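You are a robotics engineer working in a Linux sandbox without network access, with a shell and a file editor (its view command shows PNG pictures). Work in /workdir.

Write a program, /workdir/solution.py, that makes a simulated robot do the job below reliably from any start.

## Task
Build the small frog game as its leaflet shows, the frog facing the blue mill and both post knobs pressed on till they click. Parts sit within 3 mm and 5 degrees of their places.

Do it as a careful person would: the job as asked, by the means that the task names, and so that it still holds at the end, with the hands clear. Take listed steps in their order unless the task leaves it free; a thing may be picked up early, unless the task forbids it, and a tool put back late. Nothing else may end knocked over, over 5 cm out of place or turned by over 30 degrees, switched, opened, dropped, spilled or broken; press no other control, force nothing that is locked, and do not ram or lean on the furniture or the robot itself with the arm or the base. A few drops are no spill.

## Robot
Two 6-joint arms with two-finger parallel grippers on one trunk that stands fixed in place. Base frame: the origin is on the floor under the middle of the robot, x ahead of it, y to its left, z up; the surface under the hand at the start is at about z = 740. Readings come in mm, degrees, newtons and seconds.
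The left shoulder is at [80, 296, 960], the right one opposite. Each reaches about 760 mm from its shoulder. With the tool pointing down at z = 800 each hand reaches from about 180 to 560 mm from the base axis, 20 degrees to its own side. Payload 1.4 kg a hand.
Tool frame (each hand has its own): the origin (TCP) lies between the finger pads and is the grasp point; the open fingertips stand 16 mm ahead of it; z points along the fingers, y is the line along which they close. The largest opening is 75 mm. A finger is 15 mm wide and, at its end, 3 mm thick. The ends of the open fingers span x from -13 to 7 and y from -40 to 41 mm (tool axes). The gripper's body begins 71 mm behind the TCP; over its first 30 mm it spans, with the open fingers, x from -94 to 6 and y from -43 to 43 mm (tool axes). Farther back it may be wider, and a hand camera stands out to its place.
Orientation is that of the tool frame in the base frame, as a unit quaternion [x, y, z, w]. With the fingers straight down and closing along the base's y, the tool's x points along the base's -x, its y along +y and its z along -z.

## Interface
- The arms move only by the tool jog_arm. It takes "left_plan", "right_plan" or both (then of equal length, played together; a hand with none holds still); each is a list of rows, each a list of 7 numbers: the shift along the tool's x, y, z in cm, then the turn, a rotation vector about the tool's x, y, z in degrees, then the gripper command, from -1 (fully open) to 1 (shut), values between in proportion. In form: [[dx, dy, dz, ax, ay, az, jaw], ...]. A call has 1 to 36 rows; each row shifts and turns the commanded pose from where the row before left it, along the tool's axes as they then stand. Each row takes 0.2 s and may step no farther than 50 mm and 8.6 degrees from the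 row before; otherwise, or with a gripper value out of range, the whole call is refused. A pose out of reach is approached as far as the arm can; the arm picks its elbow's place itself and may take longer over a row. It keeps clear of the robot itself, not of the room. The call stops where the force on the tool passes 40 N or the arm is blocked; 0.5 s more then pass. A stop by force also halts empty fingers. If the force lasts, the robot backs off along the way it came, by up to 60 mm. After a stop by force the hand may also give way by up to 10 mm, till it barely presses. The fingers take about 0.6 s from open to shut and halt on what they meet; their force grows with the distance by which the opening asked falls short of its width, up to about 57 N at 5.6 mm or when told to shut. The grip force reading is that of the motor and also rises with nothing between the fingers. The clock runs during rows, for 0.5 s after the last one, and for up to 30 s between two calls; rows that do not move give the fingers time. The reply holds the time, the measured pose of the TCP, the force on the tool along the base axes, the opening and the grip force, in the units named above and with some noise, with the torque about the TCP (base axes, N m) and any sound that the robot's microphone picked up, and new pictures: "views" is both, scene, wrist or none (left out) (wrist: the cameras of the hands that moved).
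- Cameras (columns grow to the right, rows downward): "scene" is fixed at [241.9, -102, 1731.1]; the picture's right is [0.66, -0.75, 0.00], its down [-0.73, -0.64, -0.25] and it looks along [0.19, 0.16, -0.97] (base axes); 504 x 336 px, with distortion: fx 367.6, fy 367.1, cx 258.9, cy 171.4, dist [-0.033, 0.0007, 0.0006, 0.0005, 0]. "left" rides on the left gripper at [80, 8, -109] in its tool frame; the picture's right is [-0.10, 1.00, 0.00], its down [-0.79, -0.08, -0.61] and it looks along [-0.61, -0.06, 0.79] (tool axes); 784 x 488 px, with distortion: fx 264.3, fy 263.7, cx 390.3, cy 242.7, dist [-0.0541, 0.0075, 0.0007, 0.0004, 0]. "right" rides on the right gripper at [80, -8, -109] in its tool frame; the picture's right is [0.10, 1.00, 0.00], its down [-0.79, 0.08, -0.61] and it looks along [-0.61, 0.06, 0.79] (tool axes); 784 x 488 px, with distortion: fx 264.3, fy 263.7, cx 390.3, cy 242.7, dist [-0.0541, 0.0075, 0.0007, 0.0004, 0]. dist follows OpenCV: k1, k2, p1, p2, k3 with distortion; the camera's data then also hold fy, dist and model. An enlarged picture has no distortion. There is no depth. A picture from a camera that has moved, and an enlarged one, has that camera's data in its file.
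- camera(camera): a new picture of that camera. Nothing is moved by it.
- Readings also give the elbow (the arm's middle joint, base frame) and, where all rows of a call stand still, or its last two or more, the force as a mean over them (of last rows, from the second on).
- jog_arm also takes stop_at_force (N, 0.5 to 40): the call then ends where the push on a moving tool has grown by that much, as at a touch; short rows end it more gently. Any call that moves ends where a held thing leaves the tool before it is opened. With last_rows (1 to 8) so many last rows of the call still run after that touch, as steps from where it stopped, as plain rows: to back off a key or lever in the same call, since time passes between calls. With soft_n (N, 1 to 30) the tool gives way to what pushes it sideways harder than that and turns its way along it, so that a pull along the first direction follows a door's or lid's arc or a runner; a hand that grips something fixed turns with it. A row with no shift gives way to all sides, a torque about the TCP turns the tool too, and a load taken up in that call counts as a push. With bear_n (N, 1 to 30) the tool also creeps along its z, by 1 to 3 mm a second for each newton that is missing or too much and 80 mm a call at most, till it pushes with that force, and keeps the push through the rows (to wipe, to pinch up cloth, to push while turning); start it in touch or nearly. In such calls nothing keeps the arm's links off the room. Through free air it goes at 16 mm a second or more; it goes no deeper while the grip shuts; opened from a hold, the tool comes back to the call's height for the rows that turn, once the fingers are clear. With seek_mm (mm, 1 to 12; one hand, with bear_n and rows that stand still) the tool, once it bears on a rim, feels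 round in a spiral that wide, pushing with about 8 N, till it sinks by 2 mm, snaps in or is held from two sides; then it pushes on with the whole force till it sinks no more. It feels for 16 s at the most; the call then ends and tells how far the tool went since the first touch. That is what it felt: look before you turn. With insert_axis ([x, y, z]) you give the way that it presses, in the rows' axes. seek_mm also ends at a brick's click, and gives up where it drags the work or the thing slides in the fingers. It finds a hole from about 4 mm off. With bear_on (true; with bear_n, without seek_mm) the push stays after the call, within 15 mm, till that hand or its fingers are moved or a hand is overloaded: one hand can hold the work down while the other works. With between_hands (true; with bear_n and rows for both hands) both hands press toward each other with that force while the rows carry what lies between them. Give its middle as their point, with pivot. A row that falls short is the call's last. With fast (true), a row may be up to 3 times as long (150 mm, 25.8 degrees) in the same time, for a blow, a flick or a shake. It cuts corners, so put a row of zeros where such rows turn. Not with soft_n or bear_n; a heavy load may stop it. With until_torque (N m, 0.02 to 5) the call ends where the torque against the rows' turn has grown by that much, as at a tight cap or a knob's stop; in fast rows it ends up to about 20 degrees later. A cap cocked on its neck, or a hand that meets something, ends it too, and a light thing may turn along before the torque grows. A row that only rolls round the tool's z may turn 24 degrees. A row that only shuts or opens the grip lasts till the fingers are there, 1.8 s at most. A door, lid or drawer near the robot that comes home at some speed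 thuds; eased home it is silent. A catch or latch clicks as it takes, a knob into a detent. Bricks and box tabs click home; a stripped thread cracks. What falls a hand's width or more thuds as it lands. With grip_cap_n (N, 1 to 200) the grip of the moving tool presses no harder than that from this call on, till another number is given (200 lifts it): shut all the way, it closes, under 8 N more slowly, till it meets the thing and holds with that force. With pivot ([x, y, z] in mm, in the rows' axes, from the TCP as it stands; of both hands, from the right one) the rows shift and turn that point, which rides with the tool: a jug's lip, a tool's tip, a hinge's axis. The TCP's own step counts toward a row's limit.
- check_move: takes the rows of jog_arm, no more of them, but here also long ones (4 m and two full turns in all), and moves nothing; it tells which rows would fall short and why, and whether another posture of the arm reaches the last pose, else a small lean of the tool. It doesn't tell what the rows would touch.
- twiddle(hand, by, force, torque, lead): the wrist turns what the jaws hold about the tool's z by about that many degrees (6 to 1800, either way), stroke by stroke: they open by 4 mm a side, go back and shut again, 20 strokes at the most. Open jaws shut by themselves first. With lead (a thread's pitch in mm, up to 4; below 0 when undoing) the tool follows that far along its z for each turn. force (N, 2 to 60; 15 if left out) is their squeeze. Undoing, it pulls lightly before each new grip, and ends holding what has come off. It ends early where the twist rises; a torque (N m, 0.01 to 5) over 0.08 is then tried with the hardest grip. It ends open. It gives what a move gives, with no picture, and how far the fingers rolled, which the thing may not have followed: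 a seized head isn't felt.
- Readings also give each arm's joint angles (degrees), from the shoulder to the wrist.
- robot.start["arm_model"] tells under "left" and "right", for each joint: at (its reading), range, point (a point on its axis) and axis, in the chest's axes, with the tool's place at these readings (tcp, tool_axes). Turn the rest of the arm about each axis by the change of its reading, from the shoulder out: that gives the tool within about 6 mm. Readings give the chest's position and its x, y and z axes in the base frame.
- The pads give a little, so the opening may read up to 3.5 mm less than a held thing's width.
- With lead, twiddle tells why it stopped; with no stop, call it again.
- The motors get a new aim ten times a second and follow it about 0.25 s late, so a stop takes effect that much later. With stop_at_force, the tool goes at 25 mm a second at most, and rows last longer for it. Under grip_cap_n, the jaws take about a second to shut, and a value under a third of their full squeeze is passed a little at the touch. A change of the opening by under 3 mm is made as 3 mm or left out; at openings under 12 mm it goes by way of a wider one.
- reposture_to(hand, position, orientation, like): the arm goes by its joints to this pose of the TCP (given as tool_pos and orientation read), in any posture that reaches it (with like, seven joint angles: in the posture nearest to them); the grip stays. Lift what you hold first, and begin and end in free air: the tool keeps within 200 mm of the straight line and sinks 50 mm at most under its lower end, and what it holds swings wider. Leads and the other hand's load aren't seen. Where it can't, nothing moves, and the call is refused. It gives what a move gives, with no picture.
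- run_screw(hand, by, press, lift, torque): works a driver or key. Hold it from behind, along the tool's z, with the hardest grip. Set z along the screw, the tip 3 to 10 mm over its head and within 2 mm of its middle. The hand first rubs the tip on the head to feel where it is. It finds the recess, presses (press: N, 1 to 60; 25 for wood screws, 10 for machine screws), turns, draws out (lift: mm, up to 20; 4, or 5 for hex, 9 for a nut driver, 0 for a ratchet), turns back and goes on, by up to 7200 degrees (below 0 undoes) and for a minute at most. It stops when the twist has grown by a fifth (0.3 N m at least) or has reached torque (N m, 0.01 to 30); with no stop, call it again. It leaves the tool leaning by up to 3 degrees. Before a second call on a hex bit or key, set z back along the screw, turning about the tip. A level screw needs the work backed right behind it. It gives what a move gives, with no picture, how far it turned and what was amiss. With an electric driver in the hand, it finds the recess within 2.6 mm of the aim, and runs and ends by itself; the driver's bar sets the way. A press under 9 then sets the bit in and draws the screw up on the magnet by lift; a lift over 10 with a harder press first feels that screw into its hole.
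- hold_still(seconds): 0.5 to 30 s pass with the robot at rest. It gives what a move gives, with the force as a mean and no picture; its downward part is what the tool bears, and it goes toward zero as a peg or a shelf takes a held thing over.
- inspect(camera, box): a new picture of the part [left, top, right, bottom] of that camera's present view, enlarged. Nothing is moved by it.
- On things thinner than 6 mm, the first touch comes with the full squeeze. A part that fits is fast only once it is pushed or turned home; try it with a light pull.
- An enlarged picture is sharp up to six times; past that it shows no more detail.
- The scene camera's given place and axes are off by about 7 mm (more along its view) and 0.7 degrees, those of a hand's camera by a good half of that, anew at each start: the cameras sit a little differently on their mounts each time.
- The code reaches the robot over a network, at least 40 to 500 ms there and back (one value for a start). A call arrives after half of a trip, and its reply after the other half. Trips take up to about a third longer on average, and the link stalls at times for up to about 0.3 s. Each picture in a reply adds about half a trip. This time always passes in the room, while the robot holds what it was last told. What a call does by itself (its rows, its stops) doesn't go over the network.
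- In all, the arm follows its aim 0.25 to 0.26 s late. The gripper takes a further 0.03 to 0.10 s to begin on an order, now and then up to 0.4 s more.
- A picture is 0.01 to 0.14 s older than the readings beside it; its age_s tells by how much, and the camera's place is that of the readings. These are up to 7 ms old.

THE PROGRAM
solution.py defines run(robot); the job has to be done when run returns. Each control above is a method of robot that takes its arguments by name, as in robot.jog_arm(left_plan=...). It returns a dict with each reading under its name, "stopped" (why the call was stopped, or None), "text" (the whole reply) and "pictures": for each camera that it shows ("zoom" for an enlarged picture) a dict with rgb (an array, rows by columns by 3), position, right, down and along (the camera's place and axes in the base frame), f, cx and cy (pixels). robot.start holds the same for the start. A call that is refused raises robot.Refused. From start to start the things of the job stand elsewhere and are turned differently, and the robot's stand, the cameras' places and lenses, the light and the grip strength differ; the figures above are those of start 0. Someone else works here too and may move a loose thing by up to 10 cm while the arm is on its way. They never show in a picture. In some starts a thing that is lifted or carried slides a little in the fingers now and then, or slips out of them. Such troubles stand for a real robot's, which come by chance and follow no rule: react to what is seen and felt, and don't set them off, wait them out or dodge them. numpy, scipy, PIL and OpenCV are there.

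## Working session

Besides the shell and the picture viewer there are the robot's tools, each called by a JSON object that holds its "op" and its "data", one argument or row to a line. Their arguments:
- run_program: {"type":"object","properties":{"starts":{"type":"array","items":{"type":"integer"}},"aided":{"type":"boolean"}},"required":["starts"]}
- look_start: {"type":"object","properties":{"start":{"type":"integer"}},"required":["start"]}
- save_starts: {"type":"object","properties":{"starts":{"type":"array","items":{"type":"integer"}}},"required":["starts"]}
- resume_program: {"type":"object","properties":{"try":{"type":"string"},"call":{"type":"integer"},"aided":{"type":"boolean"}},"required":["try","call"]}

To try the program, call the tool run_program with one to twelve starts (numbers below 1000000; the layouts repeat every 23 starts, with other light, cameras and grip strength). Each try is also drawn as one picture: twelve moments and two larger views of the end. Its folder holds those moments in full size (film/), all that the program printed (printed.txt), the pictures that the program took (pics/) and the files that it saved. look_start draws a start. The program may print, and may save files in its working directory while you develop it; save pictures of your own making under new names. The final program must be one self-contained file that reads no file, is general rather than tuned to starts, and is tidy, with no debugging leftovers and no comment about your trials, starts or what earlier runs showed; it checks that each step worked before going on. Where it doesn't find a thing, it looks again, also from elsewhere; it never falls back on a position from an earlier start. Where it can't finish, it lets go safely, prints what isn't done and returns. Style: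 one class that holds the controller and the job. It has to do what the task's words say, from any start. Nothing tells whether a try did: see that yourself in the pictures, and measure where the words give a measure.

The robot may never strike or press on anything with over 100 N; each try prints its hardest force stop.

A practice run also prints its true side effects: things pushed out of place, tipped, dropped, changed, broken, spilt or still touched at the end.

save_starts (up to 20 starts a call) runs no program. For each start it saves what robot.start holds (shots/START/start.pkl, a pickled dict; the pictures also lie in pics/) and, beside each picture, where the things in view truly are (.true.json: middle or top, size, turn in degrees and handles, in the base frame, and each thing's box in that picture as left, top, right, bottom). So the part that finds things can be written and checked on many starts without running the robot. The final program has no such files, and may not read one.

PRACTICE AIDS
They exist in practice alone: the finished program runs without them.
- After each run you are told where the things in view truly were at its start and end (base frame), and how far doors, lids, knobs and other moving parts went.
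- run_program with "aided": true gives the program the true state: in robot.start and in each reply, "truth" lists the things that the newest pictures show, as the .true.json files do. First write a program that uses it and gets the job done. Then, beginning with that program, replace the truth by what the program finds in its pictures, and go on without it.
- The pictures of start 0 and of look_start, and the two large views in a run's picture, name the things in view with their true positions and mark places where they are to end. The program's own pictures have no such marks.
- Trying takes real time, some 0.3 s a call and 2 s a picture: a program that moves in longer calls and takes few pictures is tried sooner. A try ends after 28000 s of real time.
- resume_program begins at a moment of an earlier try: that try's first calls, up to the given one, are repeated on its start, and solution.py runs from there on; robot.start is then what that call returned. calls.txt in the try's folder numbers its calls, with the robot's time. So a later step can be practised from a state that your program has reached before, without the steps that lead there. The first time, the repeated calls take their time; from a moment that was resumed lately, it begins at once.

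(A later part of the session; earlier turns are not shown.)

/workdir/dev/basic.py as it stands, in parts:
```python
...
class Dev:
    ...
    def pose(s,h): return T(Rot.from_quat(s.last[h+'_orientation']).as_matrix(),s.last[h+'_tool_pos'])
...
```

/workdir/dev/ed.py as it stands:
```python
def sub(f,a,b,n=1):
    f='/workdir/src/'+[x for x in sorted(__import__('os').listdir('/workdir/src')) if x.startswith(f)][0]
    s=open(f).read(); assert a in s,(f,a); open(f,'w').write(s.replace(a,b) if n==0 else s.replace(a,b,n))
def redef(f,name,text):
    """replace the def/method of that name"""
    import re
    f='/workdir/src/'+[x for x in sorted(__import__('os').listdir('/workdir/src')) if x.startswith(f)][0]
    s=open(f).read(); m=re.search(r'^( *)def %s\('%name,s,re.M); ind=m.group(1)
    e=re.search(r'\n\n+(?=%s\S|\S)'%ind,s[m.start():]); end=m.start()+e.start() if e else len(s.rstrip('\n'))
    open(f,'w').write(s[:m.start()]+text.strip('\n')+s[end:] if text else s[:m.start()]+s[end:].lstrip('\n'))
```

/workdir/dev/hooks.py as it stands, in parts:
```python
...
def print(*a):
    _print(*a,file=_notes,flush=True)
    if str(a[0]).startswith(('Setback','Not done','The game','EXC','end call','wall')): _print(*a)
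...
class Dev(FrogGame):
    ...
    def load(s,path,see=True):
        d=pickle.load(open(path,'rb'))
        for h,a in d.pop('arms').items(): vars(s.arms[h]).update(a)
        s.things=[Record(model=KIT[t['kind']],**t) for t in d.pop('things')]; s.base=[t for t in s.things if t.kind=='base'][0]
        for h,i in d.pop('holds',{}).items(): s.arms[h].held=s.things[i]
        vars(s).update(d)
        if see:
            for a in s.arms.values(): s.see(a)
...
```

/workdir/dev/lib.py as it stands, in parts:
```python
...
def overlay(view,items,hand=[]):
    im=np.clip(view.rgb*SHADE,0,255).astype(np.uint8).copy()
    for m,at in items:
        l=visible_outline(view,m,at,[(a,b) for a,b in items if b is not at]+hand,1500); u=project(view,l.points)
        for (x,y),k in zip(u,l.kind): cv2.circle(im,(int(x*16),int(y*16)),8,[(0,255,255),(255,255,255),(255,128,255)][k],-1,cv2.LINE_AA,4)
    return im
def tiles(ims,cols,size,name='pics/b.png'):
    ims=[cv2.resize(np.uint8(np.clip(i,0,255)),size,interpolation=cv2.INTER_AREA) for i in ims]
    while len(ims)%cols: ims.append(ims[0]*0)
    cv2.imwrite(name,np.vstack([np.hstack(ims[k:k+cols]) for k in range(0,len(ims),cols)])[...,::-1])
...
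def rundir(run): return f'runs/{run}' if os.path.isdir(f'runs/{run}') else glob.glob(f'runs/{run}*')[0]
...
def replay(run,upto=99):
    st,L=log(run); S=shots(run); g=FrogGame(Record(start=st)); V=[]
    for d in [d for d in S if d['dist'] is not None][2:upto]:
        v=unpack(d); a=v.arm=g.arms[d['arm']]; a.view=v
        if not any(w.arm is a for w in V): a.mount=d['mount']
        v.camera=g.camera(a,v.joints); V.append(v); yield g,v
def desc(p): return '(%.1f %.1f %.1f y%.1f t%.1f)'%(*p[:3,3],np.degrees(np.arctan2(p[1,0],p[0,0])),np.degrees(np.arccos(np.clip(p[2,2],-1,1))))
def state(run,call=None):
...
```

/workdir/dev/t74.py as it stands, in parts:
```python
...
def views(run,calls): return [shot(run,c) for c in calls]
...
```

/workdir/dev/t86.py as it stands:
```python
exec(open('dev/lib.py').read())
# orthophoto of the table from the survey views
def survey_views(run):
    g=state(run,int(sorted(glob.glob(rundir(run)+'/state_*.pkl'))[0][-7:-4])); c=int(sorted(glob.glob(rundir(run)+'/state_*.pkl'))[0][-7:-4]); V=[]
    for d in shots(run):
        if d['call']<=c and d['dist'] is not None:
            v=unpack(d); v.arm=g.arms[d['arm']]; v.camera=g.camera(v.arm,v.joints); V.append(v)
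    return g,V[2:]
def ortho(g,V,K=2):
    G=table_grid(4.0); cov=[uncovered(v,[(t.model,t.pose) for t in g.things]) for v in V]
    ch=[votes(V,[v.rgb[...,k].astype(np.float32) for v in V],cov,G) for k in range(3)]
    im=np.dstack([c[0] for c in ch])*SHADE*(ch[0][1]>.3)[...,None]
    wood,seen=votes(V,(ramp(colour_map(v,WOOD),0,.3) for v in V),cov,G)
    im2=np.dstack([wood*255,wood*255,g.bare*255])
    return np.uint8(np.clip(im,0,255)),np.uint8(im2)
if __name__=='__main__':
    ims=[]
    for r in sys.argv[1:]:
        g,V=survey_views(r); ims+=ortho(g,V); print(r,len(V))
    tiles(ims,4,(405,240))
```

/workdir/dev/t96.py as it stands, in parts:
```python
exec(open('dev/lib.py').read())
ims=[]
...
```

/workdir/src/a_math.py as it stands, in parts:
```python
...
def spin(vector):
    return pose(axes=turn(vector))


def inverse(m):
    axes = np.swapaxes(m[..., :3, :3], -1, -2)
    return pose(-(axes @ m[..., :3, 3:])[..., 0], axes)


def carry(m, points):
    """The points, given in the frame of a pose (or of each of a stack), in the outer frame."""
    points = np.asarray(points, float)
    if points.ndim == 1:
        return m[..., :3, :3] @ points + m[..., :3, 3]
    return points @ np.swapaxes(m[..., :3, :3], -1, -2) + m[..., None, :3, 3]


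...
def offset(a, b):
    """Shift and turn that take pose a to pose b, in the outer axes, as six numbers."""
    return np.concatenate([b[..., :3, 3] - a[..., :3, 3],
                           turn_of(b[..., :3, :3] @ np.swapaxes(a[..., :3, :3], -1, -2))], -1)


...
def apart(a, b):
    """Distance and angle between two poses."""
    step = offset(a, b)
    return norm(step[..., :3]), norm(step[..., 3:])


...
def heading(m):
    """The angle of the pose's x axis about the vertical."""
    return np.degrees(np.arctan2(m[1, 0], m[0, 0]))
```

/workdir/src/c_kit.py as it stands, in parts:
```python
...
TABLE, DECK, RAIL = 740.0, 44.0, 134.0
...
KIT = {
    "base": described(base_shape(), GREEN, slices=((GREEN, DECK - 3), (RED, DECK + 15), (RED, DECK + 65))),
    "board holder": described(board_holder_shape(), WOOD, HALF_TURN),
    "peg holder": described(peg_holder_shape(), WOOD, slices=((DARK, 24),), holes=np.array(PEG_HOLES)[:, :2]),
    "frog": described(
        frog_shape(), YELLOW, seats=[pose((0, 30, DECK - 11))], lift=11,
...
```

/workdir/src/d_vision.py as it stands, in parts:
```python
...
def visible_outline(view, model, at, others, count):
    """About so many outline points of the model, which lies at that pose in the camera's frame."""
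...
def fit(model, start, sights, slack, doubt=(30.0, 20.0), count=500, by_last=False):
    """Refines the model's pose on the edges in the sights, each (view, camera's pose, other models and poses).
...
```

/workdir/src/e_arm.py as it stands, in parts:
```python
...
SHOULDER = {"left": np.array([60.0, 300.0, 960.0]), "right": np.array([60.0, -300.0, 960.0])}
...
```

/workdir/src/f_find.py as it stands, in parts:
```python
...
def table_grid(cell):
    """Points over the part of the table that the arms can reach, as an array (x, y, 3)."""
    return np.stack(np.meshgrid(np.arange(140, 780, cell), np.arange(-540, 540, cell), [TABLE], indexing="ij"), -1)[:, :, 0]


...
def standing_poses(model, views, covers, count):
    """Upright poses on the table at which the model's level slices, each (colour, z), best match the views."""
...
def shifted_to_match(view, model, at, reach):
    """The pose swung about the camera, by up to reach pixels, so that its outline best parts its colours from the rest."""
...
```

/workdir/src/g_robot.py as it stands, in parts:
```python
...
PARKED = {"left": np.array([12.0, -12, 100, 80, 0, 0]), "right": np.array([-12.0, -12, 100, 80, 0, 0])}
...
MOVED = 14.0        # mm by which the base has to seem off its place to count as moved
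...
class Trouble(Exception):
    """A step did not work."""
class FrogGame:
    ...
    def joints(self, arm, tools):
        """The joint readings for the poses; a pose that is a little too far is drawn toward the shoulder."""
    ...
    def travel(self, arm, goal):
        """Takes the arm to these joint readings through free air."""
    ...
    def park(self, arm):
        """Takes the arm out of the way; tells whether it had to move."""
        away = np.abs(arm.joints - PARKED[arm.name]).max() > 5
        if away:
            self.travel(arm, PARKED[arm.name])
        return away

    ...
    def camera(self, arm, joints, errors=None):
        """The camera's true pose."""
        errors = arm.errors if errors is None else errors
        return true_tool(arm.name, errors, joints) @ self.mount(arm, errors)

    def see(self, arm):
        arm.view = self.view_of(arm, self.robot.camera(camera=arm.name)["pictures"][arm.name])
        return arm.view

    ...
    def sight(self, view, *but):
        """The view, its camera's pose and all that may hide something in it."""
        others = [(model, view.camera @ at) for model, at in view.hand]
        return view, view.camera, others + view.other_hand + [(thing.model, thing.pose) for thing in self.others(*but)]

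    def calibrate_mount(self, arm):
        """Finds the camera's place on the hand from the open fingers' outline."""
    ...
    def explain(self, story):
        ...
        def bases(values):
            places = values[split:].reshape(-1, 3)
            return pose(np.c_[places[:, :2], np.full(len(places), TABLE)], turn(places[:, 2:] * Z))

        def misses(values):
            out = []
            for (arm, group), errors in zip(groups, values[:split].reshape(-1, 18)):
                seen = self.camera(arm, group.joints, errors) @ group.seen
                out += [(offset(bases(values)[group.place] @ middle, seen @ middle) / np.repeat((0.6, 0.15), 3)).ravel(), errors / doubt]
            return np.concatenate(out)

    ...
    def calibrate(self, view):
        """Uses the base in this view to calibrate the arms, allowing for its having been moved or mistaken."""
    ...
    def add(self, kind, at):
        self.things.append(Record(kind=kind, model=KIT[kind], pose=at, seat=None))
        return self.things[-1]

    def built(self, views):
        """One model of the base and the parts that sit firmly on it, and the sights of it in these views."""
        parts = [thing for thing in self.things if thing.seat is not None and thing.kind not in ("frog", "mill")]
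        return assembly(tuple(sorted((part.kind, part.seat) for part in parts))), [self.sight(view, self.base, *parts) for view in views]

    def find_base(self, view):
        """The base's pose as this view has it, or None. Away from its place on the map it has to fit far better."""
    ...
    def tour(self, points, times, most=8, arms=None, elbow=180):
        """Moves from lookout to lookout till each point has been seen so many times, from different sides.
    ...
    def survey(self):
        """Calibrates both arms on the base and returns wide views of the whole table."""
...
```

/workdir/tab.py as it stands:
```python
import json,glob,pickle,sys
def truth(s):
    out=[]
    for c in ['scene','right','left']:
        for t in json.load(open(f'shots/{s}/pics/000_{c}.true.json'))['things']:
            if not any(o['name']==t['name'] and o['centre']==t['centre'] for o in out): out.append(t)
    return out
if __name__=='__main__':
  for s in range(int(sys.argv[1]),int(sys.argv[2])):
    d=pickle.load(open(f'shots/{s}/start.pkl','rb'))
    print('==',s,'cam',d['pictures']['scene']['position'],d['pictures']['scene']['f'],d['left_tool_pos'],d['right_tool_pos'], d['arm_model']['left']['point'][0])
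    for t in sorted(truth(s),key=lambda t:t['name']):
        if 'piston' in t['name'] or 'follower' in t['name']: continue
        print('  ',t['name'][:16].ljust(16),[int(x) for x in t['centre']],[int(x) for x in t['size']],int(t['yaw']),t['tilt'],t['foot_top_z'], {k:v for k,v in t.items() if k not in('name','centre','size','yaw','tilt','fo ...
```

```bash
cd /workdir && sed -n '/PICK sun/,$p' runs/046_start181/notes.txt | cut -c1-200
```

```text
== call 513 t=982 cpu=333 PICK sun right w40 d9 sq1 c10.5 tilt 53 from (633 -181 740 y-160 t0) to (496 -340 740 y-158 t0)
confirm sun 0.74 0.75 298 [ 1.3 -0.8  0.1  0.1 -0.2 -0.4]
confirm sun 0.63 0.52 647 [ 0.5 -0.   0.  -0.   0.   0. ]
confirm sun 0.46 0.47 986 [ 0.5  0.6 -0.1  0.7 -1.9  0.4]
gripped sun 40.0 38.6 1.7
  in hand 0.78 315 [ 0.   1.8 -1.5 -3.3  0.2  5.2] 1
  -- put, call 529
  in hand 0.76 314 [-0.7 -0.1  0.2  1.4  0.3  0.5] 1
down 0.5 -0.9 [-3.3, 2.2, 1.6]
down -2.0 -1.4 [-3.5, 2.0, 2.2]
down -4.5 -1.6 [-0.2, 1.0, 2.7]
  lean [ 0.1 -0.7]
confirm sun 0.13 0.14 352 [-4.8 10.   0.7  1.7  0.1  2.8]
Setback: the sun is not where it was
   (call 546)
  -- search, call 546
spot sun 0.56 [ 474. -301.  745.]
== call 560 t=1079 cpu=360 PICK sun right w40 d12 sq1 c7.0 tilt 8 from (470 -275 746 y8 t88) to 0
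confirm sun 0.61 0.62 251 [-0.6  0.5 -0.4  0.2 -0.3 -0.5]
confirm sun 0.6 0.58 506 [ 1.3 -0.1 -0.1  0.2 -0.5 -0.1]
confirm sun 0.59 0.57 751 [ 0.4 -0.2  0.   0.3 -0.3 -0.5]
gripped sun 40.0 38.2 1.3
  in hand 0.27 447 [-1.5 -1.2 -0.5  0.1  0.1 -3.1] 1 taken 0.27 447 other 0.49 279 [-10.6   3.4  -1.7 -20.2   1.2 118.5]
  -- put, call 572
  in hand 0.23 442 [-0.1  0.2 -0.3  0.2 -0.5  3.1] 1 taken 0.23 442 other 0.29 442 [-3.7  0.2  2.9  0.3  6.9  0.3]
watch 0.08 [ 439.4  246.4 1148.5]
  in hand 0.23 445 [ 0.   0.2 -0.2 -0.   0.2  0.5] 1 taken 0.23 445 other 0.29 433 [-3.6  0.2  2.9  0.4  7.2  0.5]
hover sun [ 1.1  0.1 17.9  0.   0.4  0.1] 1.22
entered [-0.9  0.3 -0.5 -0.1  0.4  0.1] [1.0, -0.1, 1.1]
lowered [ 0.   0.  -2.3 -0.1 -0.2  0.1] [-0.2, -0.9, 0.4]
sits sun True 0.53 304 [-0.5  0.3 -2.3 -0.3  0.5 -0. ]
sits side board True 0.75 285 [-0.1 -0.2  0.2  0.5  0.2  0.2]
sits side board True 0.56 273 [-0.2 -0.   0.3  0.1  0.2  0.1]
sits bridge True 0.68 693 [ 0.   1.1 -0.6 -0.1  0.1  0.2]
sits mill True 0.74 756 [ 0.4 -0.4 -1.1  2.2 75.2  0.2]
sits bridge True 0.69 478 [-0.4 -0.  -1.  -0.4 -0.2  0.1]
sits frog True 0.46 1114 [ 0.5  0.9 -1.4  0.5  0.4  0. ]
sits sun True 0.63 547 [-0.8  0.2 -2.4 -0.4  0.5  0.6]
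The game is built.
end call 606 t=1161 cpu=381
wall 1742 mem 539
```

```bash
cd /workdir && export OMP_NUM_THREADS=1; cat > dev/t97.py <<'E'
exec(open('dev/lib.py').read())
r=sys.argv[1]; ims=[]
for g,v in replay(r,28):
    v.other_hand=[]; at=g.find_base(v); s=''
    if at is not None:
        f=fit(KIT['base'],at,[g.sight(v,g.base)],1); s='%s share %.2f n %d'%(desc(at),f.share,f.points)
    g.calibrate(v); print(v.call,v.arm.name[0],v.joints.round(),s,'|',len(g.sightings),round(getattr(g,'misfit',0)),g.base_moves[-1] if g.sightings else '',desc(g.base.pose) if g.base else '')
    im=overlay(v,[(KIT['base'],inverse(v.camera)@at)] if at is not None else [],v.hand); cv2.putText(im,str(v.call),(8,40),0,1.3,(255,255,255),3); ims.append(im)
for a in g.arms.values(): print(a.errors, offset(a.told_mount,a.mount))
tiles(ims[:20],4,(392,244))
E
python3 dev/t97.py 046_start179
```

```text
11 l [-22.  20.  75.  89.   7. -34.]  | 0 0  
13 l [  2.  35.  54.  92.   8. -90.] (552.5 21.5 732.5 y-88.5 t2.5) share 0.72 n 169 | 1 0 0 (566.8 21.3 740.0 y-89.0 t0.0)
15 l [ 27.  31.  69.  84.  39. -66.] (566.6 22.1 738.4 y-89.0 t0.4) share 0.69 n 276 | 2 1 0 (566.3 21.0 740.0 y-89.3 t0.0)
17 l [ -32.   26.   72.   68.   25. -104.] (561.9 21.4 738.6 y-89.3 t0.5) share 0.52 n 442 | 3 2 0 (564.7 21.7 740.0 y-89.8 t0.0)
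19 l [ -7.  54.  29.  89.  43. -74.] (563.3 20.8 738.8 y-89.8 t0.1) share 0.60 n 609 | 4 4 0 (562.5 20.0 740.0 y-90.0 t0.0)
21 l [ -23.   33.   59.   80.   11. -107.] (562.0 20.1 739.8 y-90.0 t0.2) share 0.49 n 646 | 5 5 0 (562.6 20.3 740.0 y-89.9 t0.0)
23 l [ -23.   33.   59.   80.   11. -107.] (562.3 20.6 740.2 y-89.9 t0.1) share 0.49 n 647 | 6 6 0 (562.6 20.3 740.0 y-89.9 t0.0)
25 l [  -3.   29.   74.   59.   34. -109.] (562.7 20.7 740.3 y-89.9 t0.3) share 0.59 n 623 | 7 7 0 (562.1 20.8 740.0 y-89.9 t0.0)
27 l [-31.  29.  57.  78. -27. -39.] (561.8 20.8 739.1 y-90.0 t0.1) share 0.69 n 608 | 8 8 0 (562.2 21.4 740.0 y-89.9 t0.0)
29 l [-24.  51.  22.  85.  13. -97.] (561.8 21.3 739.9 y-90.0 t0.1) share 0.55 n 612 | 9 8 0 (561.9 21.5 740.0 y-89.9 t0.0)
31 l [-36.  47.  25.  78.  -7.  60.] (560.4 21.6 738.7 y-90.0 t0.1) share 0.70 n 452 | 10 10 0 (561.3 21.9 740.0 y-90.0 t0.0)
33 l [-35.  45.  26.  95.  -0.  -3.] (561.6 21.1 740.0 y-90.0 t0.1) share 0.68 n 653 | 11 11 0 (561.5 22.3 740.0 y-89.9 t0.0)
35 l [-44.  46.  24.  91. -12. -70.] (561.5 22.1 740.9 y-89.9 t0.0) share 0.55 n 670 | 12 12 0 (561.3 21.8 740.0 y-89.9 t0.0)
37 l [-2. 44. 23. 86. 29. 26.] (561.8 21.2 740.0 y-90.1 t0.1) share 0.66 n 531 | 13 13 0 (561.8 22.4 740.0 y-89.9 t0.0)
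40 r [  7.  25.  69.  88.   1. -36.]  | 13 13 0 (561.8 22.4 740.0 y-89.9 t0.0)
42 r [ 31.  47.  44.  81.  40. -67.]  | 13 13 0 (561.8 22.4 740.0 y-89.9 t0.0)
44 r [37.  6. 92. 90. 10. 34.]  | 13 13 0 (561.8 22.4 740.0 y-89.9 t0.0)
46 r [ 19.  29.  70.  70. -24.  82.] (563.8 28.5 754.0 y-92.0 t3.8) share 0.67 n 499 | 14 50 0 (561.7 22.4 740.0 y-90.0 t0.0)
48 r [   3.   46.   39.   85.   15. -103.]  | 14 50 0 (561.7 22.4 740.0 y-90.0 t0.0)
50 r [ 21.  45.  31.  74.   5. -71.] (582.8 37.9 742.4 y-90.0 t5.2) share 0.61 n 445 | 15 38 0 (560.7 22.0 740.0 y-90.1 t0.0)
52 r [  57.   51.   38.   65.   30. -102.] (549.9 22.8 736.7 y-90.7 t0.8) share 0.66 n 594 | 16 26 0 (557.5 19.2 740.0 y-90.2 t0.0)
54 r [ 43.  20.  85.  27.   9. -94.] (559.2 16.6 741.7 y-90.5 t0.2) share 0.58 n 622 | 17 30 0 (557.2 19.0 740.0 y-90.3 t0.0)
56 r [41. 38. 43. 72.  1.  6.] (552.9 20.8 738.3 y-90.1 t0.5) share 0.68 n 620 | 18 22 0 (557.0 15.6 740.0 y-90.5 t0.0)
58 r [51. 41. 32. 70. 27. 70.] (558.5 15.5 740.0 y-90.4 t0.1) share 0.68 n 603 | 19 23 0 (557.1 15.3 740.0 y-90.5 t0.0)
60 r [ 45.  55.  21.  82.  26. -61.] (556.6 16.1 741.1 y-90.5 t0.1) share 0.58 n 542 | 20 25 0 (557.1 15.5 740.0 y-90.5 t0.0)
62 r [54. 45. 26. 91. 37. 18.] (555.9 15.4 740.8 y-90.6 t0.1) share 0.66 n 683 | 21 27 0 (557.0 15.5 740.0 y-90.5 t0.0)
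[-0.36  0.7  -0.11 -1.84 -0.25  1.41 -1.82 -0.72  1.27 -0.12 -1.17 -0.21  0.24  0.29 -0.36  0.05  0.24  0.12] [-4.06  1.88 -2.81 -0.1   0.03  0.08]
[-1.43  0.57 -0.03  5.44  0.69 -2.41 22.89  4.   -4.77  0.07 -1.42  0.9   0.24 -0.77 -0.12 -0.15  0.08 -0.11] [-0.64 -1.31 -4.98  0.13 -0.01 -0.12]
```

```bash
cd /workdir && export OMP_NUM_THREADS=1; python3 - <<'E'
exec(open('/workdir/dev/lib.py').read())
import itertools
f=open('runs/046_start179/shots0.pkl','rb')
for k in range(32):
    d=pickle.load(f)
    if d['dist'] is not None: print(d['call'],d['arm'][0],[desc(p) for k,p in d['things']][:1],d['camera'][:3,3])
g=state('046_start179',130)
for s in g.sightings: print(s.hand,s.joints.round(),s.place,desc(g.camera(g.arms[s.hand],s.joints)@s.seen))
for a in g.arms.values(): print(a.errors)
E
```

```text
3 l [] [ 262.55  352.13 1057.28]
7 r [] [ 261.36 -351.23 1056.91]
11 l [] [ 267.33  148.29 1068.51]
13 l ['(543.5 47.2 740.0 y-0.8 t0.0)'] [ 476.94  178.74 1047.39]
15 l ['(571.5 56.8 740.0 y0.3 t0.0)'] [ 438.56  359.11 1061.67]
17 l ['(570.8 53.9 740.0 y-1.1 t0.0)'] [ 379.77  -41.35 1061.97]
19 l ['(570.4 49.7 740.0 y-1.2 t0.0)'] [ 507.37  118.55 1056.83]
21 l ['(570.4 49.7 740.0 y-1.2 t0.0)'] [ 463.89    7.91 1042.87]
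23 l ['(569.7 49.6 740.0 y-1.4 t0.0)'] [ 463.94    8.29 1043.24]
25 l ['(569.0 49.5 740.0 y-1.5 t0.0)'] [ 521.12  152.38 1068.18]
27 l ['(567.9 50.1 740.0 y-1.5 t0.0)'] [ 372.35   94.16 1014.55]
29 l ['(567.9 50.1 740.0 y-1.5 t0.0)'] [ 500.12  -28.43 1062.52]
31 l ['(567.9 50.1 740.0 y-1.5 t0.0)'] [ 525.2   122.78 1075.31]
33 l ['(567.9 50.1 740.0 y-1.5 t0.0)'] [ 377.76   93.59 1049.84]
35 l ['(567.9 50.1 740.0 y-1.5 t0.0)'] [ 342.07  -89.27 1030.72]
37 l ['(567.9 50.1 740.0 y-1.5 t0.0)'] [ 492.87  324.55 1036.88]
40 r ['(567.9 50.1 740.0 y-1.5 t0.0)'] [ 350.28 -347.38 1057.44]
42 r ['(567.9 50.1 740.0 y-1.5 t0.0)'] [ 495.06 -183.89 1087.83]
44 r ['(567.9 50.1 740.0 y-1.5 t0.0)'] [ 164.97 -157.67 1067.64]
46 r ['(567.9 50.1 740.0 y-1.5 t0.0)'] [ 376.66  -46.44 1074.39]
48 r ['(552.5 17.9 740.0 y-93.2 t0.0)'] [ 579.76 -397.31 1073.89]
50 r ['(552.5 17.9 740.0 y-93.2 t0.0)'] [ 552.31 -235.04 1080.47]
52 r ['(551.5 17.8 740.0 y-91.5 t0.0)'] [ 468.04   76.27 1080.64]
54 r ['(553.8 18.7 740.0 y-89.9 t0.0)'] [ 495.26  -94.03 1073.76]
56 r ['(548.3 28.6 740.0 y-89.0 t0.0)'] [ 349.33  -55.37 1037.72]
58 r ['(548.7 28.6 740.0 y-89.1 t0.0)'] [ 313.04  126.81 1044.14]
60 r ['(549.2 27.2 740.0 y-89.1 t0.0)'] [ 480.2   -64.53 1086.58]
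62 r ['(548.8 27.8 740.0 y-89.1 t0.0)'] [ 290.62  -19.12 1070.82]
[-0.02  2.97  1.58 -5.76 -6.06 -0.18 20.7  -0.45 11.43  1.02 -2.13  0.71 -0.83 -2.38 -0.33  5.76 -2.99 -0.01]
[-0.01  0.61 -0.07  5.5   0.69 -2.38 22.7   4.19 -4.92  0.09 -1.45  0.87  0.23 -0.73 -0.18 -0.14  0.07 -0.1 ]
```

View /workdir/pics/b.png

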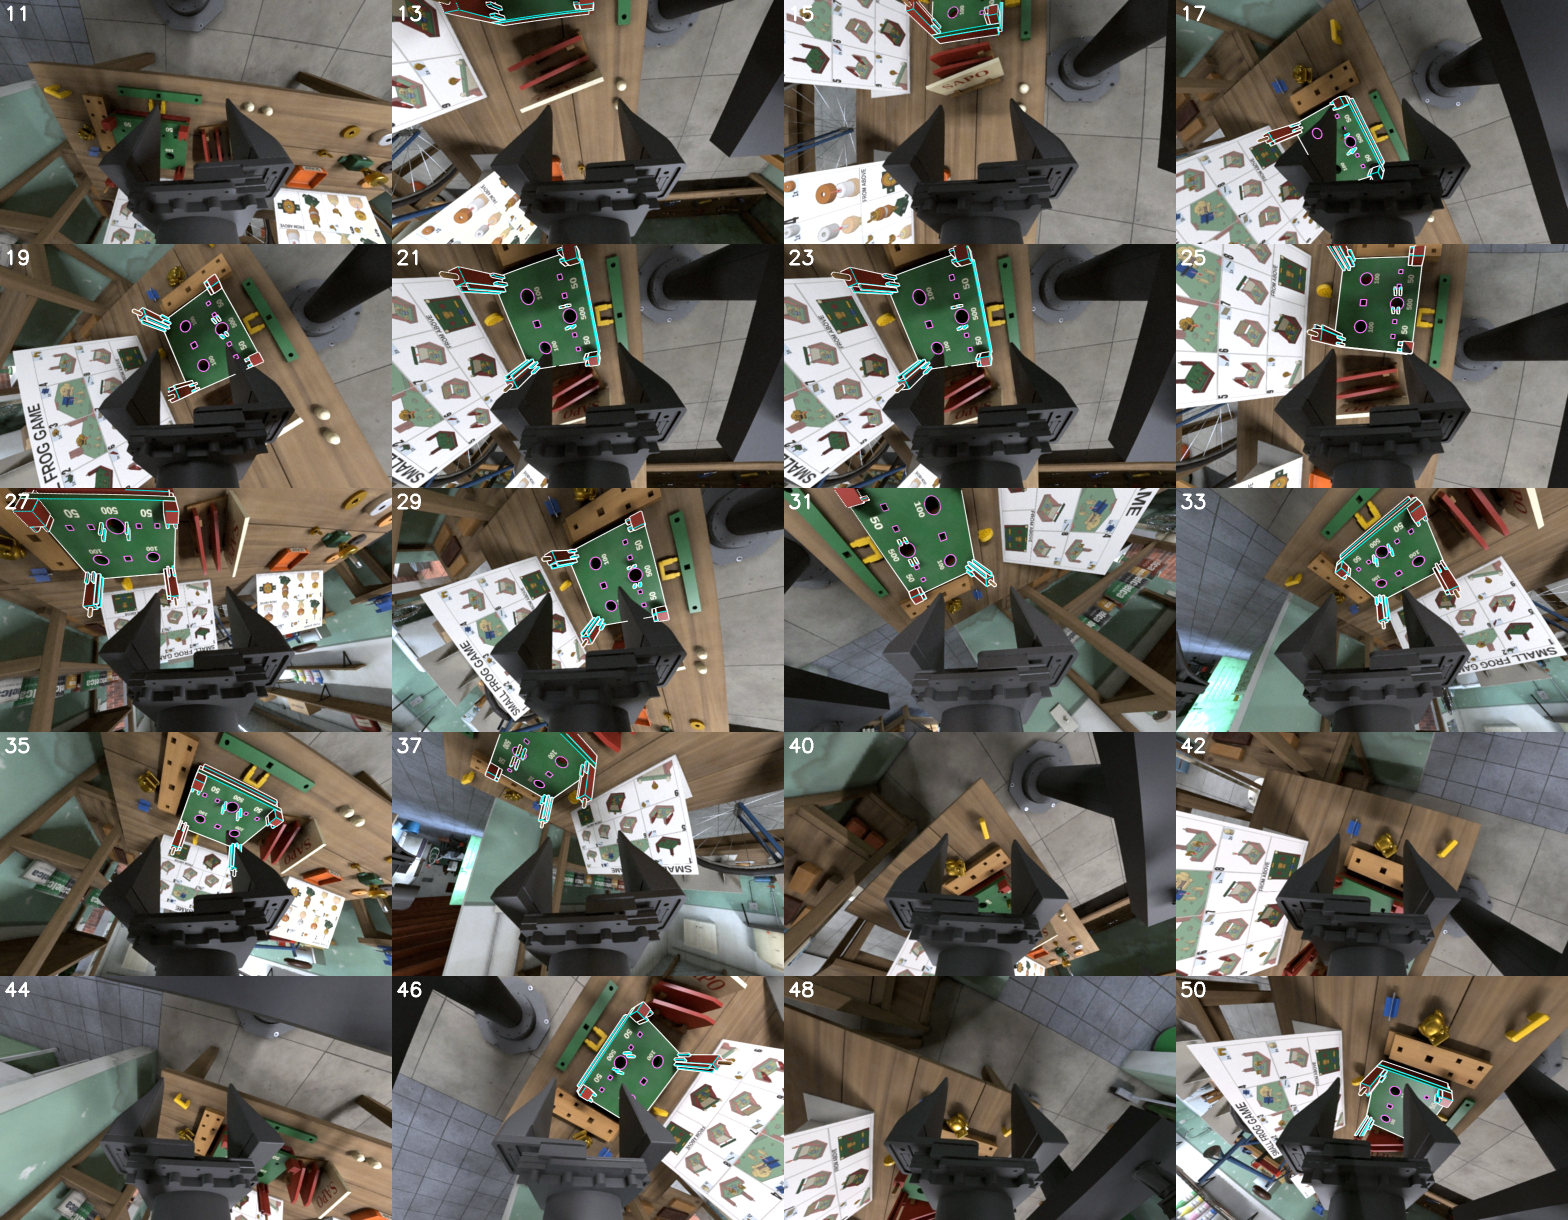

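```bash
cd /workdir && export OMP_NUM_THREADS=1; cat > dev/t98.py <<'E'
exec(open('dev/t86.py').read().split("if __name__")[0])
def first_shots(run,n=70):
    f=open(rundir(run)+'/shots0.pkl','rb'); out=[]
    while f.peek(1) and len(out)<n: out.append(pickle.load(f))
    return out
shots=first_shots
for r in sys.argv[1:]:
    r=r[5:]; g,V=survey_views(r); T=[];F=[]
    for v in V:
        v.other_hand=[]; S=[(v,v.camera,[(m,v.camera@a) for m,a in v.hand])]; f=fit(KIT['base'],g.base.pose,S,8,(20,2))
        if f.points>150:
            T.append(f.share); w=[fit(KIT['base'],g.base.pose@spin(a*Z),S,20,(20,20)) for a in (90,180,270)]; F.append(max([x.share for x in w if x.points>150]+[0]))
    print(r,len(T),'true',np.sort(T)[[0,1,2,len(T)//2]],'false',np.sort(F)[-3:],flush=True)
E
(python3 dev/t98.py runs/04[01]_* > /tmp/a.txt &) ; python3 dev/t98.py runs/04[23]_*; sleep 20; cat /tmp/a.txt
```

```text
042_start118 17 true [0.48 0.54 0.56 0.64] false [0.39 0.45 0.47]
042_start125 18 true [0.44 0.51 0.59 0.65] false [0.4  0.41 0.42]
042_start126 16 true [0.52 0.53 0.55 0.63] false [0.39 0.42 0.55]
042_start127 17 true [0.52 0.55 0.55 0.63] false [0.38 0.38 0.46]
042_start131 18 true [0.54 0.54 0.54 0.63] false [0.37 0.41 0.48]
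042_start133 16 true [0.5  0.54 0.54 0.62] false [0.41 0.42 0.44]
042_start136 18 true [0.45 0.51 0.56 0.65] false [0.38 0.38 0.4 ]
042_start137 17 true [0.49 0.57 0.57 0.61] false [0.38 0.41 0.42]
043_start138 18 true [0.51 0.53 0.54 0.57] false [0.45 0.46 0.72]
043_start140 17 true [0.58 0.59 0.62 0.66] false [0.39 0.41 0.43]
043_start146 18 true [0.55 0.55 0.56 0.66] false [0.41 0.43 0.44]
043_start151 16 true [0.53 0.55 0.56 0.63] false [0.35 0.36 0.41]
043_start152 18 true [0.52 0.53 0.53 0.62] false [0.36 0.38 0.41]
043_start156 18 true [0.49 0.5  0.52 0.61] false [0.44 0.48 0.59]
043_start158 18 true [0.5  0.55 0.56 0.63] false [0.38 0.4  0.4 ]
043_start159 17 true [0.61 0.61 0.63 0.66] false [0.37 0.38 0.45]
040_start68 18 true [0.51 0.53 0.53 0.64] false [0.35 0.38 0.42]
040_start71 17 true [0.55 0.55 0.55 0.64] false [0.41 0.43 0.52]
040_start74 19 true [0.45 0.56 0.57 0.66] false [0.4  0.4  0.42]
040_start77 18 true [0.59 0.59 0.6  0.66] false [0.43 0.43 0.46]
040_start80 19 true [0.56 0.58 0.59 0.66] false [0.47 0.5  0.6 ]
040_start81 18 true [0.5  0.54 0.57 0.61] false [0.39 0.43 0.44]
040_start84 18 true [0.54 0.61 0.61 0.66] false [0.44 0.45 0.46]
040_start91 18 true [0.44 0.48 0.52 0.62] false [0.4  0.41 0.41]
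041_start102 18 true [0.51 0.54 0.58 0.66] false [0.42 0.42 0.57]
041_start103 17 true [0.59 0.6  0.61 0.64] false [0.42 0.43 0.48]
041_start105 16 true [0.48 0.48 0.5  0.6 ] false [0.36 0.38 0.38]
041_start110 16 true [0.5  0.52 0.52 0.58] false [0.31 0.36 0.39]
041_start113 17 true [0.55 0.57 0.58 0.61] false [0.38 0.44 0.44]
041_start114 18 true [0.59 0.6  0.61 0.68] false [0.42 0.44 0.45]
041_start92 18 true [0.54 0.54 0.55 0.61] false [0.45 0.47 0.57]
041_start95 18 true [0.6  0.61 0.62 0.66] false [0.43 0.52 0.52]
```

```bash
cd /workdir && export OMP_NUM_THREADS=1; cat > /tmp/e.py <<'E'
exec(open('/workdir/dev/ed.py').read())
redef('g','find_base','''    def sighted(self, arm):
        """On how many sightings of the base the arm's calibration rests."""
        return sum(sighting.hand == arm.name for sighting in self.sightings)

    def find_base(self, view):
        """The base's pose as this view has it, or None. Where it is not expected, it has to show far better."""
        def expected(result):
            return self.sighted(view.arm) > 3 and max(np.array(apart(result.pose, self.base.pose)) / (MOVED, 20)) < 1

        def convincing(result):
            points, share = (70, 0.25) if expected(result) else (150, 0.38) if self.base else (300, 0.5 - 0.05 * self.setbacks)
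            return result.points > points and result.share > share

        def best_of(results, starts, degrees):
            guesses = [guess for at in starts for guess in (at, shifted_to_match(view, model, at, 30))]
            results = results + [fit(model, guess, sights, 20, (20, degrees)) for guess in guesses]
            return max(results, key=lambda result: result.score * result.share * (1.8 if expected(result) else 1))

        model, sights = self.built([view])
        best = self.base and best_of([fit(model, self.base.pose, sights, 6, (20, 2))], [self.base.pose], 2)
        if not (best and expected(best) and convincing(best)):
            best = best_of([best] if best else [], standing_poses(KIT["base"], [view], [], 4), 20)
            best = best_of([best], best.pose @ spin(np.outer((90, 180, 270), Z)), 20)
        return fit(model, best.pose, sights, 4, (20, 3), 1500).pose if convincing(best) else None
''')
redef('g','calibrate','''    def adopt(self, stories):
        """Takes on the calibration that goes with the likeliest of these lists of sightings."""
        best = min(map(self.explain, stories), key=lambda explanation: explanation.cost)
        for arm, errors in best.errors:
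            arm.errors = errors
        self.sightings, self.base.pose = best.story, best.base
        self.misfit = best.cost + 70 * len(best.story) - 60; self.base_moves = [s.place for s in best.story]  # DEV

    def calibrate(self, view):
        """Uses the base in this view to calibrate the arms, allowing for its having been moved or mistaken."""
        at = self.find_base(view)
        if at is None:
            return
        self.base = self.base or self.add("base", at)
        place = self.sightings[-1].place if self.sightings else 0
        story = self.sightings + [Record(hand=view.arm.name, joints=view.joints, seen=inverse(view.camera) @ at, place=place)]
        stories = [story]
        if place:
            stories.append([Record(**{**vars(s), "place": min(s.place, place - 1)}) for s in story])
            stories.append([s for s in story if s.place != place - 1])
        if max(apart(at, self.base.pose)) > 12:
            stories.append(story[:-1] + [Record(**{**vars(story[-1]), "place": place + 1})])
            stories += [story[:k] + story[k + 1:] for k in range(len(story))[-3:]]
        self.adopt(stories)
''')
redef('g','survey','''    def survey(self):
        """Begins the map anew: calibrates both arms on the base and returns wide views of the whole table."""
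        views, self.things, self.sightings, self.base = [], [], [], None
        grid = table_grid(50).reshape(-1, 3)
        for arm in self.arms.values():
            arm.errors = np.zeros(18)
            self.travel(arm, PARKED[arm.name] + (0, 10, -10, -15, 0, 0))
            self.calibrate_mount(arm)
        for arm in self.arms.values():
            self.park(arm.other)
            side = grid[(grid[:, 0] > 180) & (grid[:, 0] < 720) & (np.abs(grid[:, 1] - SHOULDER[arm.name][1] * 0.6) < 290)]
            for _ in self.tour(side, 3, most=6, arms=[arm]):
                views.append(self.see(arm))
                self.calibrate(views[-1])
        for arm in reversed(self.arms.values()) if self.base else ():
            self.park(arm.other)
            for count, elbow in ((6, 180), (8, 28)):
                corners = carry(self.base.pose, [(x, y, DECK + 35) for x in (-70, 70) for y in (-70, 50)])
                lacking = max(count - self.sighted(arm), 2)
                for _ in self.tour(corners, lacking, lacking, [arm], elbow):
                    views.append(self.see(arm))
                    self.calibrate(views[-1])
        if min(map(self.sighted, self.arms.values())) < 6 - self.setbacks:
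            raise Trouble("the base is not in sight")
        for view in views:
            view.camera = self.camera(view.arm, view.joints)
        return views
''')
E
cp src/g_robot.py /tmp/g_old.py; python3 /tmp/e.py; cat > dev/t99.py <<'E'
exec(open('dev/t98.py').read().split("for r in sys")[0])
for r in sys.argv[1:]:
    r=r[5:]; t=time.time(); out=''
    for g,v in replay(r,28):
        if v.call>64: break
        v.other_hand=[]; n=len(g.sightings); g.calibrate(v); out+=v.arm.name[0].upper() if len(g.sightings)>n else '.'
    o=open(rundir(r)+'/notes.txt').readline().split()[2:4]
    print(r,out,len(g.sightings),round(g.misfit),'old',o,max(g.base_moves),desc(g.base.pose),round(time.time()-t),flush=True)
E
(python3 dev/t99.py runs/046_* > /tmp/a.txt 2>&1 &) ; python3 dev/t99.py runs/043_*; sleep 30; cat /tmp/a.txt
```

```text
043_start138 L.LLL.LLLLRRRRRRRRRR 18 40 old ['19', '90'] 0 (463.1 27.7 740.0 y-89.3 t0.0) 30
043_start140 L.LLLLLLLLR.RR.RRRRR 17 28 old ['19', '58'] 0 (397.8 38.6 740.0 y-90.3 t0.0) 28
043_start146 L.LL.LLLLLRRRRRRRRRR 18 27 old ['18', '26'] 0 (455.5 -70.7 740.0 y-94.8 t0.0) 31
043_start151 L.LLL.LLLLR.RR.RRRRR 16 28 old ['17', '57'] 0 (457.8 26.6 740.0 y-89.2 t0.0) 32
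043_start152 L.LLLLLLLL.RRRRRRRRR 18 68 old ['18', '66'] 0 (511.1 -1.5 740.0 y-89.4 t0.0) 31
043_start156 .LLLLLLLLLR.RRR.RRRR 17 73 old ['17', '63'] 0 (556.0 18.3 740.0 y-90.2 t0.0) 38
043_start158 L..L.LLLLLLRRRRRRRRRR 18 39 old ['18', '36'] 0 (505.1 -75.2 740.0 y-89.4 t0.0) 35
043_start159 L..LLLLLLL.RRRRRRRRR 17 84 old ['18', '53'] 0 (432.3 -30.7 740.0 y-79.8 t0.0) 41
046_start172 L.LLLLLLLL.RRRRRRRRR 18 51 old ['18', '36'] 0 (493.6 11.0 740.0 y-90.7 t0.0) 32
046_start174 L.LLL.LLLLR.RRR.RRRR 16 63 old ['17', '98'] 0 (458.4 26.7 740.0 y-89.1 t0.0) 31
046_start175 LL.LLLLLLL.RRRRRRRRR 18 83 old ['19', '106'] 0 (506.1 1.5 740.0 y-89.5 t0.0) 29
046_start176 L.L.L.LLLLRRRRRRRRRR 17 26 old ['18', '71'] 0 (450.0 -109.4 740.0 y-90.5 t0.0) 29
046_start177 L.LL.LLLLLRRRRRRRRRR 18 104 old ['19', '48'] 0 (449.4 -85.3 740.0 y178.4 t0.0) 30
046_start179 ...LLLLLLLLLLL...R.RRRRRRR 19 24 old ['11', '164'] 0 (556.3 16.3 740.0 y-90.4 t0.0) 42
046_start181 L.L.LLLLLL.RRRRRRRRR 17 36 old ['18', '21'] 0 (495.1 -82.5 740.0 y-90.3 t0.0) 33
046_start183 L.LLL.LLLLRRRRRRRRRR 18 79 old ['18', '74'] 0 (438.1 -136.8 740.0 y-90.3 t0.0) 36
```

```bash
cd /workdir && export OMP_NUM_THREADS=1; grep -h "^stock" runs/046_*/notes.txt | cut -c1-40; cat > dev/t100.py <<'E'
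exec(open('dev/t98.py').read().split("for r in sys")[0])
out={}
for r in sys.argv[2:]:
    r=r[5:]; P=[]
    for g,v in replay(r,28):
        if v.call>64: break
        v.other_hand=[]; n=len(g.sightings); g.calibrate(v)
        if len(g.sightings)>n:
            f=fit(KIT['base'],v.camera@g.sightings[-1].seen,[g.sight(v,g.base)],1,(.1,.01)); P.append((f.points,f.share))
    out[r]=(g.sightings,P)
pickle.dump(out,open(sys.argv[1],'wb'))
E
(python3 dev/t100.py /tmp/s1.pkl runs/046_* &) ; python3 dev/t100.py /tmp/s2.pkl runs/043_*; sleep 25; cat > dev/t101.py <<'E'
exec(open('dev/lib.py').read())
D={**pickle.load(open('/tmp/s1.pkl','rb')),**pickle.load(open('/tmp/s2.pkl','rb'))}; R=[]
for r,(S,P) in D.items():
    if len(S)!=len(P): continue
    g=state(r,int(sorted(glob.glob(rundir(r)+'/state_*.pkl'),key=len)[0].split('_')[-1][:-4])); g.adopt([S]); g.adopt([S])
    for s,p in zip(S,P): R.append((*p,*apart(g.base.pose@pose(60*Z),g.camera(g.arms[s.hand],s.joints)@s.seen@pose(60*Z))))
R=np.array(R)
for a,b in ((0,150),(150,200),(200,250),(250,300),(300,400),(400,500),(500,900)):
    m=(R[:,0]>=a)&(R[:,0]<b)
    if m.any(): print(a,b,m.sum(),np.median(R[m,2:],0),R[m,2:].max(0))
E
python3 dev/t101.py
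```

```text
stock base(493 12 818 y-91 t0) side boar
stock base(448 25 818 y-89 t0) side boar
stock base(507 -1 818 y-90 t0) side boar
stock base(453 -110 818 y-91 t0) side bo
stock base(437 -102 818 y175 t0) side bo
stock base(549 28 818 y-89 t0) rail(394 
stock base(501 -77 818 y-90 t0) side boa
stock base(438 -137 818 y-90 t0) side bo
150 200 14 [0.84 0.27] [4.15 1.91]
200 250 8 [0.72 0.27] [1.83 1.39]
250 300 16 [0.9  0.26] [10.68  1.4 ]
300 400 35 [0.63 0.19] [2.55 0.53]
400 500 36 [0.6  0.15] [1.87 0.38]
500 900 171 [0.59 0.14] [2.5  0.51]
```

```bash
cd /workdir && export OMP_NUM_THREADS=1; cat > /tmp/e.py <<'E'
exec(open('/workdir/dev/ed.py').read())
sub('g','''seen=inverse(view.camera) @ at, place=place)]''','''seen=seen, weight=weight, place=place)]''')
sub('g','''        place = self.sightings[-1].place if self.sightings else 0
''','''        seen, place = inverse(view.camera) @ at, self.sightings[-1].place if self.sightings else 0
        weight = min(np.count_nonzero(visible_outline(view, self.base.model, seen, view.hand, 500).kind) / 420, 1) ** 1.5
''')
sub('g','''                out += [(offset(bases(values)[group.place] @ middle, seen @ middle) / np.repeat((0.6, 0.15), 3)).ravel(), errors / doubt]''',
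'''                trust = np.outer(group.weight, 1 / np.repeat((0.6, 0.15), 3))
                out += [(offset(bases(values)[group.place] @ middle, seen @ middle) * trust).ravel(), errors / doubt]''')
E
python3 /tmp/e.py; cat > dev/t101.py <<'E'
exec(open('dev/lib.py').read())
from tab import truth
D={**pickle.load(open('/tmp/s1.pkl','rb')),**pickle.load(open('/tmp/s2.pkl','rb'))}; R=[]
for r,(S,P) in D.items():
    if len(S)!=len(P): print(r,'skip'); continue
    t=[t for t in truth(int(r.split('start')[1])%23) if 'base' in t['name']][0]; o=r
    for w in (0,1.5):
        g=state(r,int(sorted(glob.glob(rundir(r)+'/state_*.pkl'),key=len)[0].split('_')[-1][:-4]))
        for s,p in zip(S,P): s.weight=min(p[0]/420,1)**w
        g.adopt([S]); g.adopt([S]); o+=' | %s %.1f misfit %d'%(g.base.pose[:2,3]-t['centre'][:2],heading(g.base.pose)-t['yaw'],g.misfit)
    print(o)
E
python3 dev/t101.py; python3 dev/t99.py runs/046_start177
```

```text
046_start172 | [-11.44  -9.04] -0.7 misfit 50 | [-10.93 -10.35] -0.7 misfit 22
046_start174 | [3.38 6.74] 0.9 misfit 62 | [3.33 4.79] 0.6 misfit 32
046_start175 | [8.13 1.53] -0.5 misfit 83 | [6.1  4.89] -0.4 misfit 37
046_start176 | [0.01 1.59] 0.5 misfit 26 | [0.6  2.87] 0.6 misfit 19
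046_start177 | [1.98 1.58] 0.4 misfit 24 | [1.98 1.6 ] 0.4 misfit 22
046_start179 | [ 5.36 -9.07] -1.1 misfit 76 | [ 5.36 -9.07] -1.1 misfit 76
046_start181 | [-7.67 -2.88] -0.0 misfit 35 | [-7.19 -1.13] 0.0 misfit 26
046_start183 | [-16.88  -6.71] -0.3 misfit 79 | [-17.8   -3.84] -0.1 misfit 49
043_start138 | [8.06 7.73] 0.7 misfit 40 | [6.06 5.35] 0.6 misfit 18
043_start140 | [-1.21 -1.41] -0.3 misfit 27 | [-2.86 -3.06] -0.6 misfit 21
043_start146 | [-11.48  -0.68] 0.2 misfit 27 | [-12.4    0.37] 0.3 misfit 22
043_start151 | [2.82 6.61] 0.8 misfit 28 | [2.23 4.42] 0.6 misfit 19
043_start152 | [13.06 -1.48] -0.4 misfit 68 | [10.89 -2.48] -0.7 misfit 34
043_start156 | [ 1.04 -1.68] -0.2 misfit 72 | [ 0.82 -1.46] -0.2 misfit 35
043_start158 | [0.12 4.77] 0.6 misfit 38 | [-0.   4.9] 0.6 misfit 31
043_start159 | [ 1.14 -0.66] -0.1 misfit 45 | [ 0.46 -0.44] -0.0 misfit 28
046_start177 L.LL.LLLLLRRRRRRRRRR 18 102 old ['19', '48'] 0 (449.5 -85.4 740.0 y178.4 t0.0) 29
```

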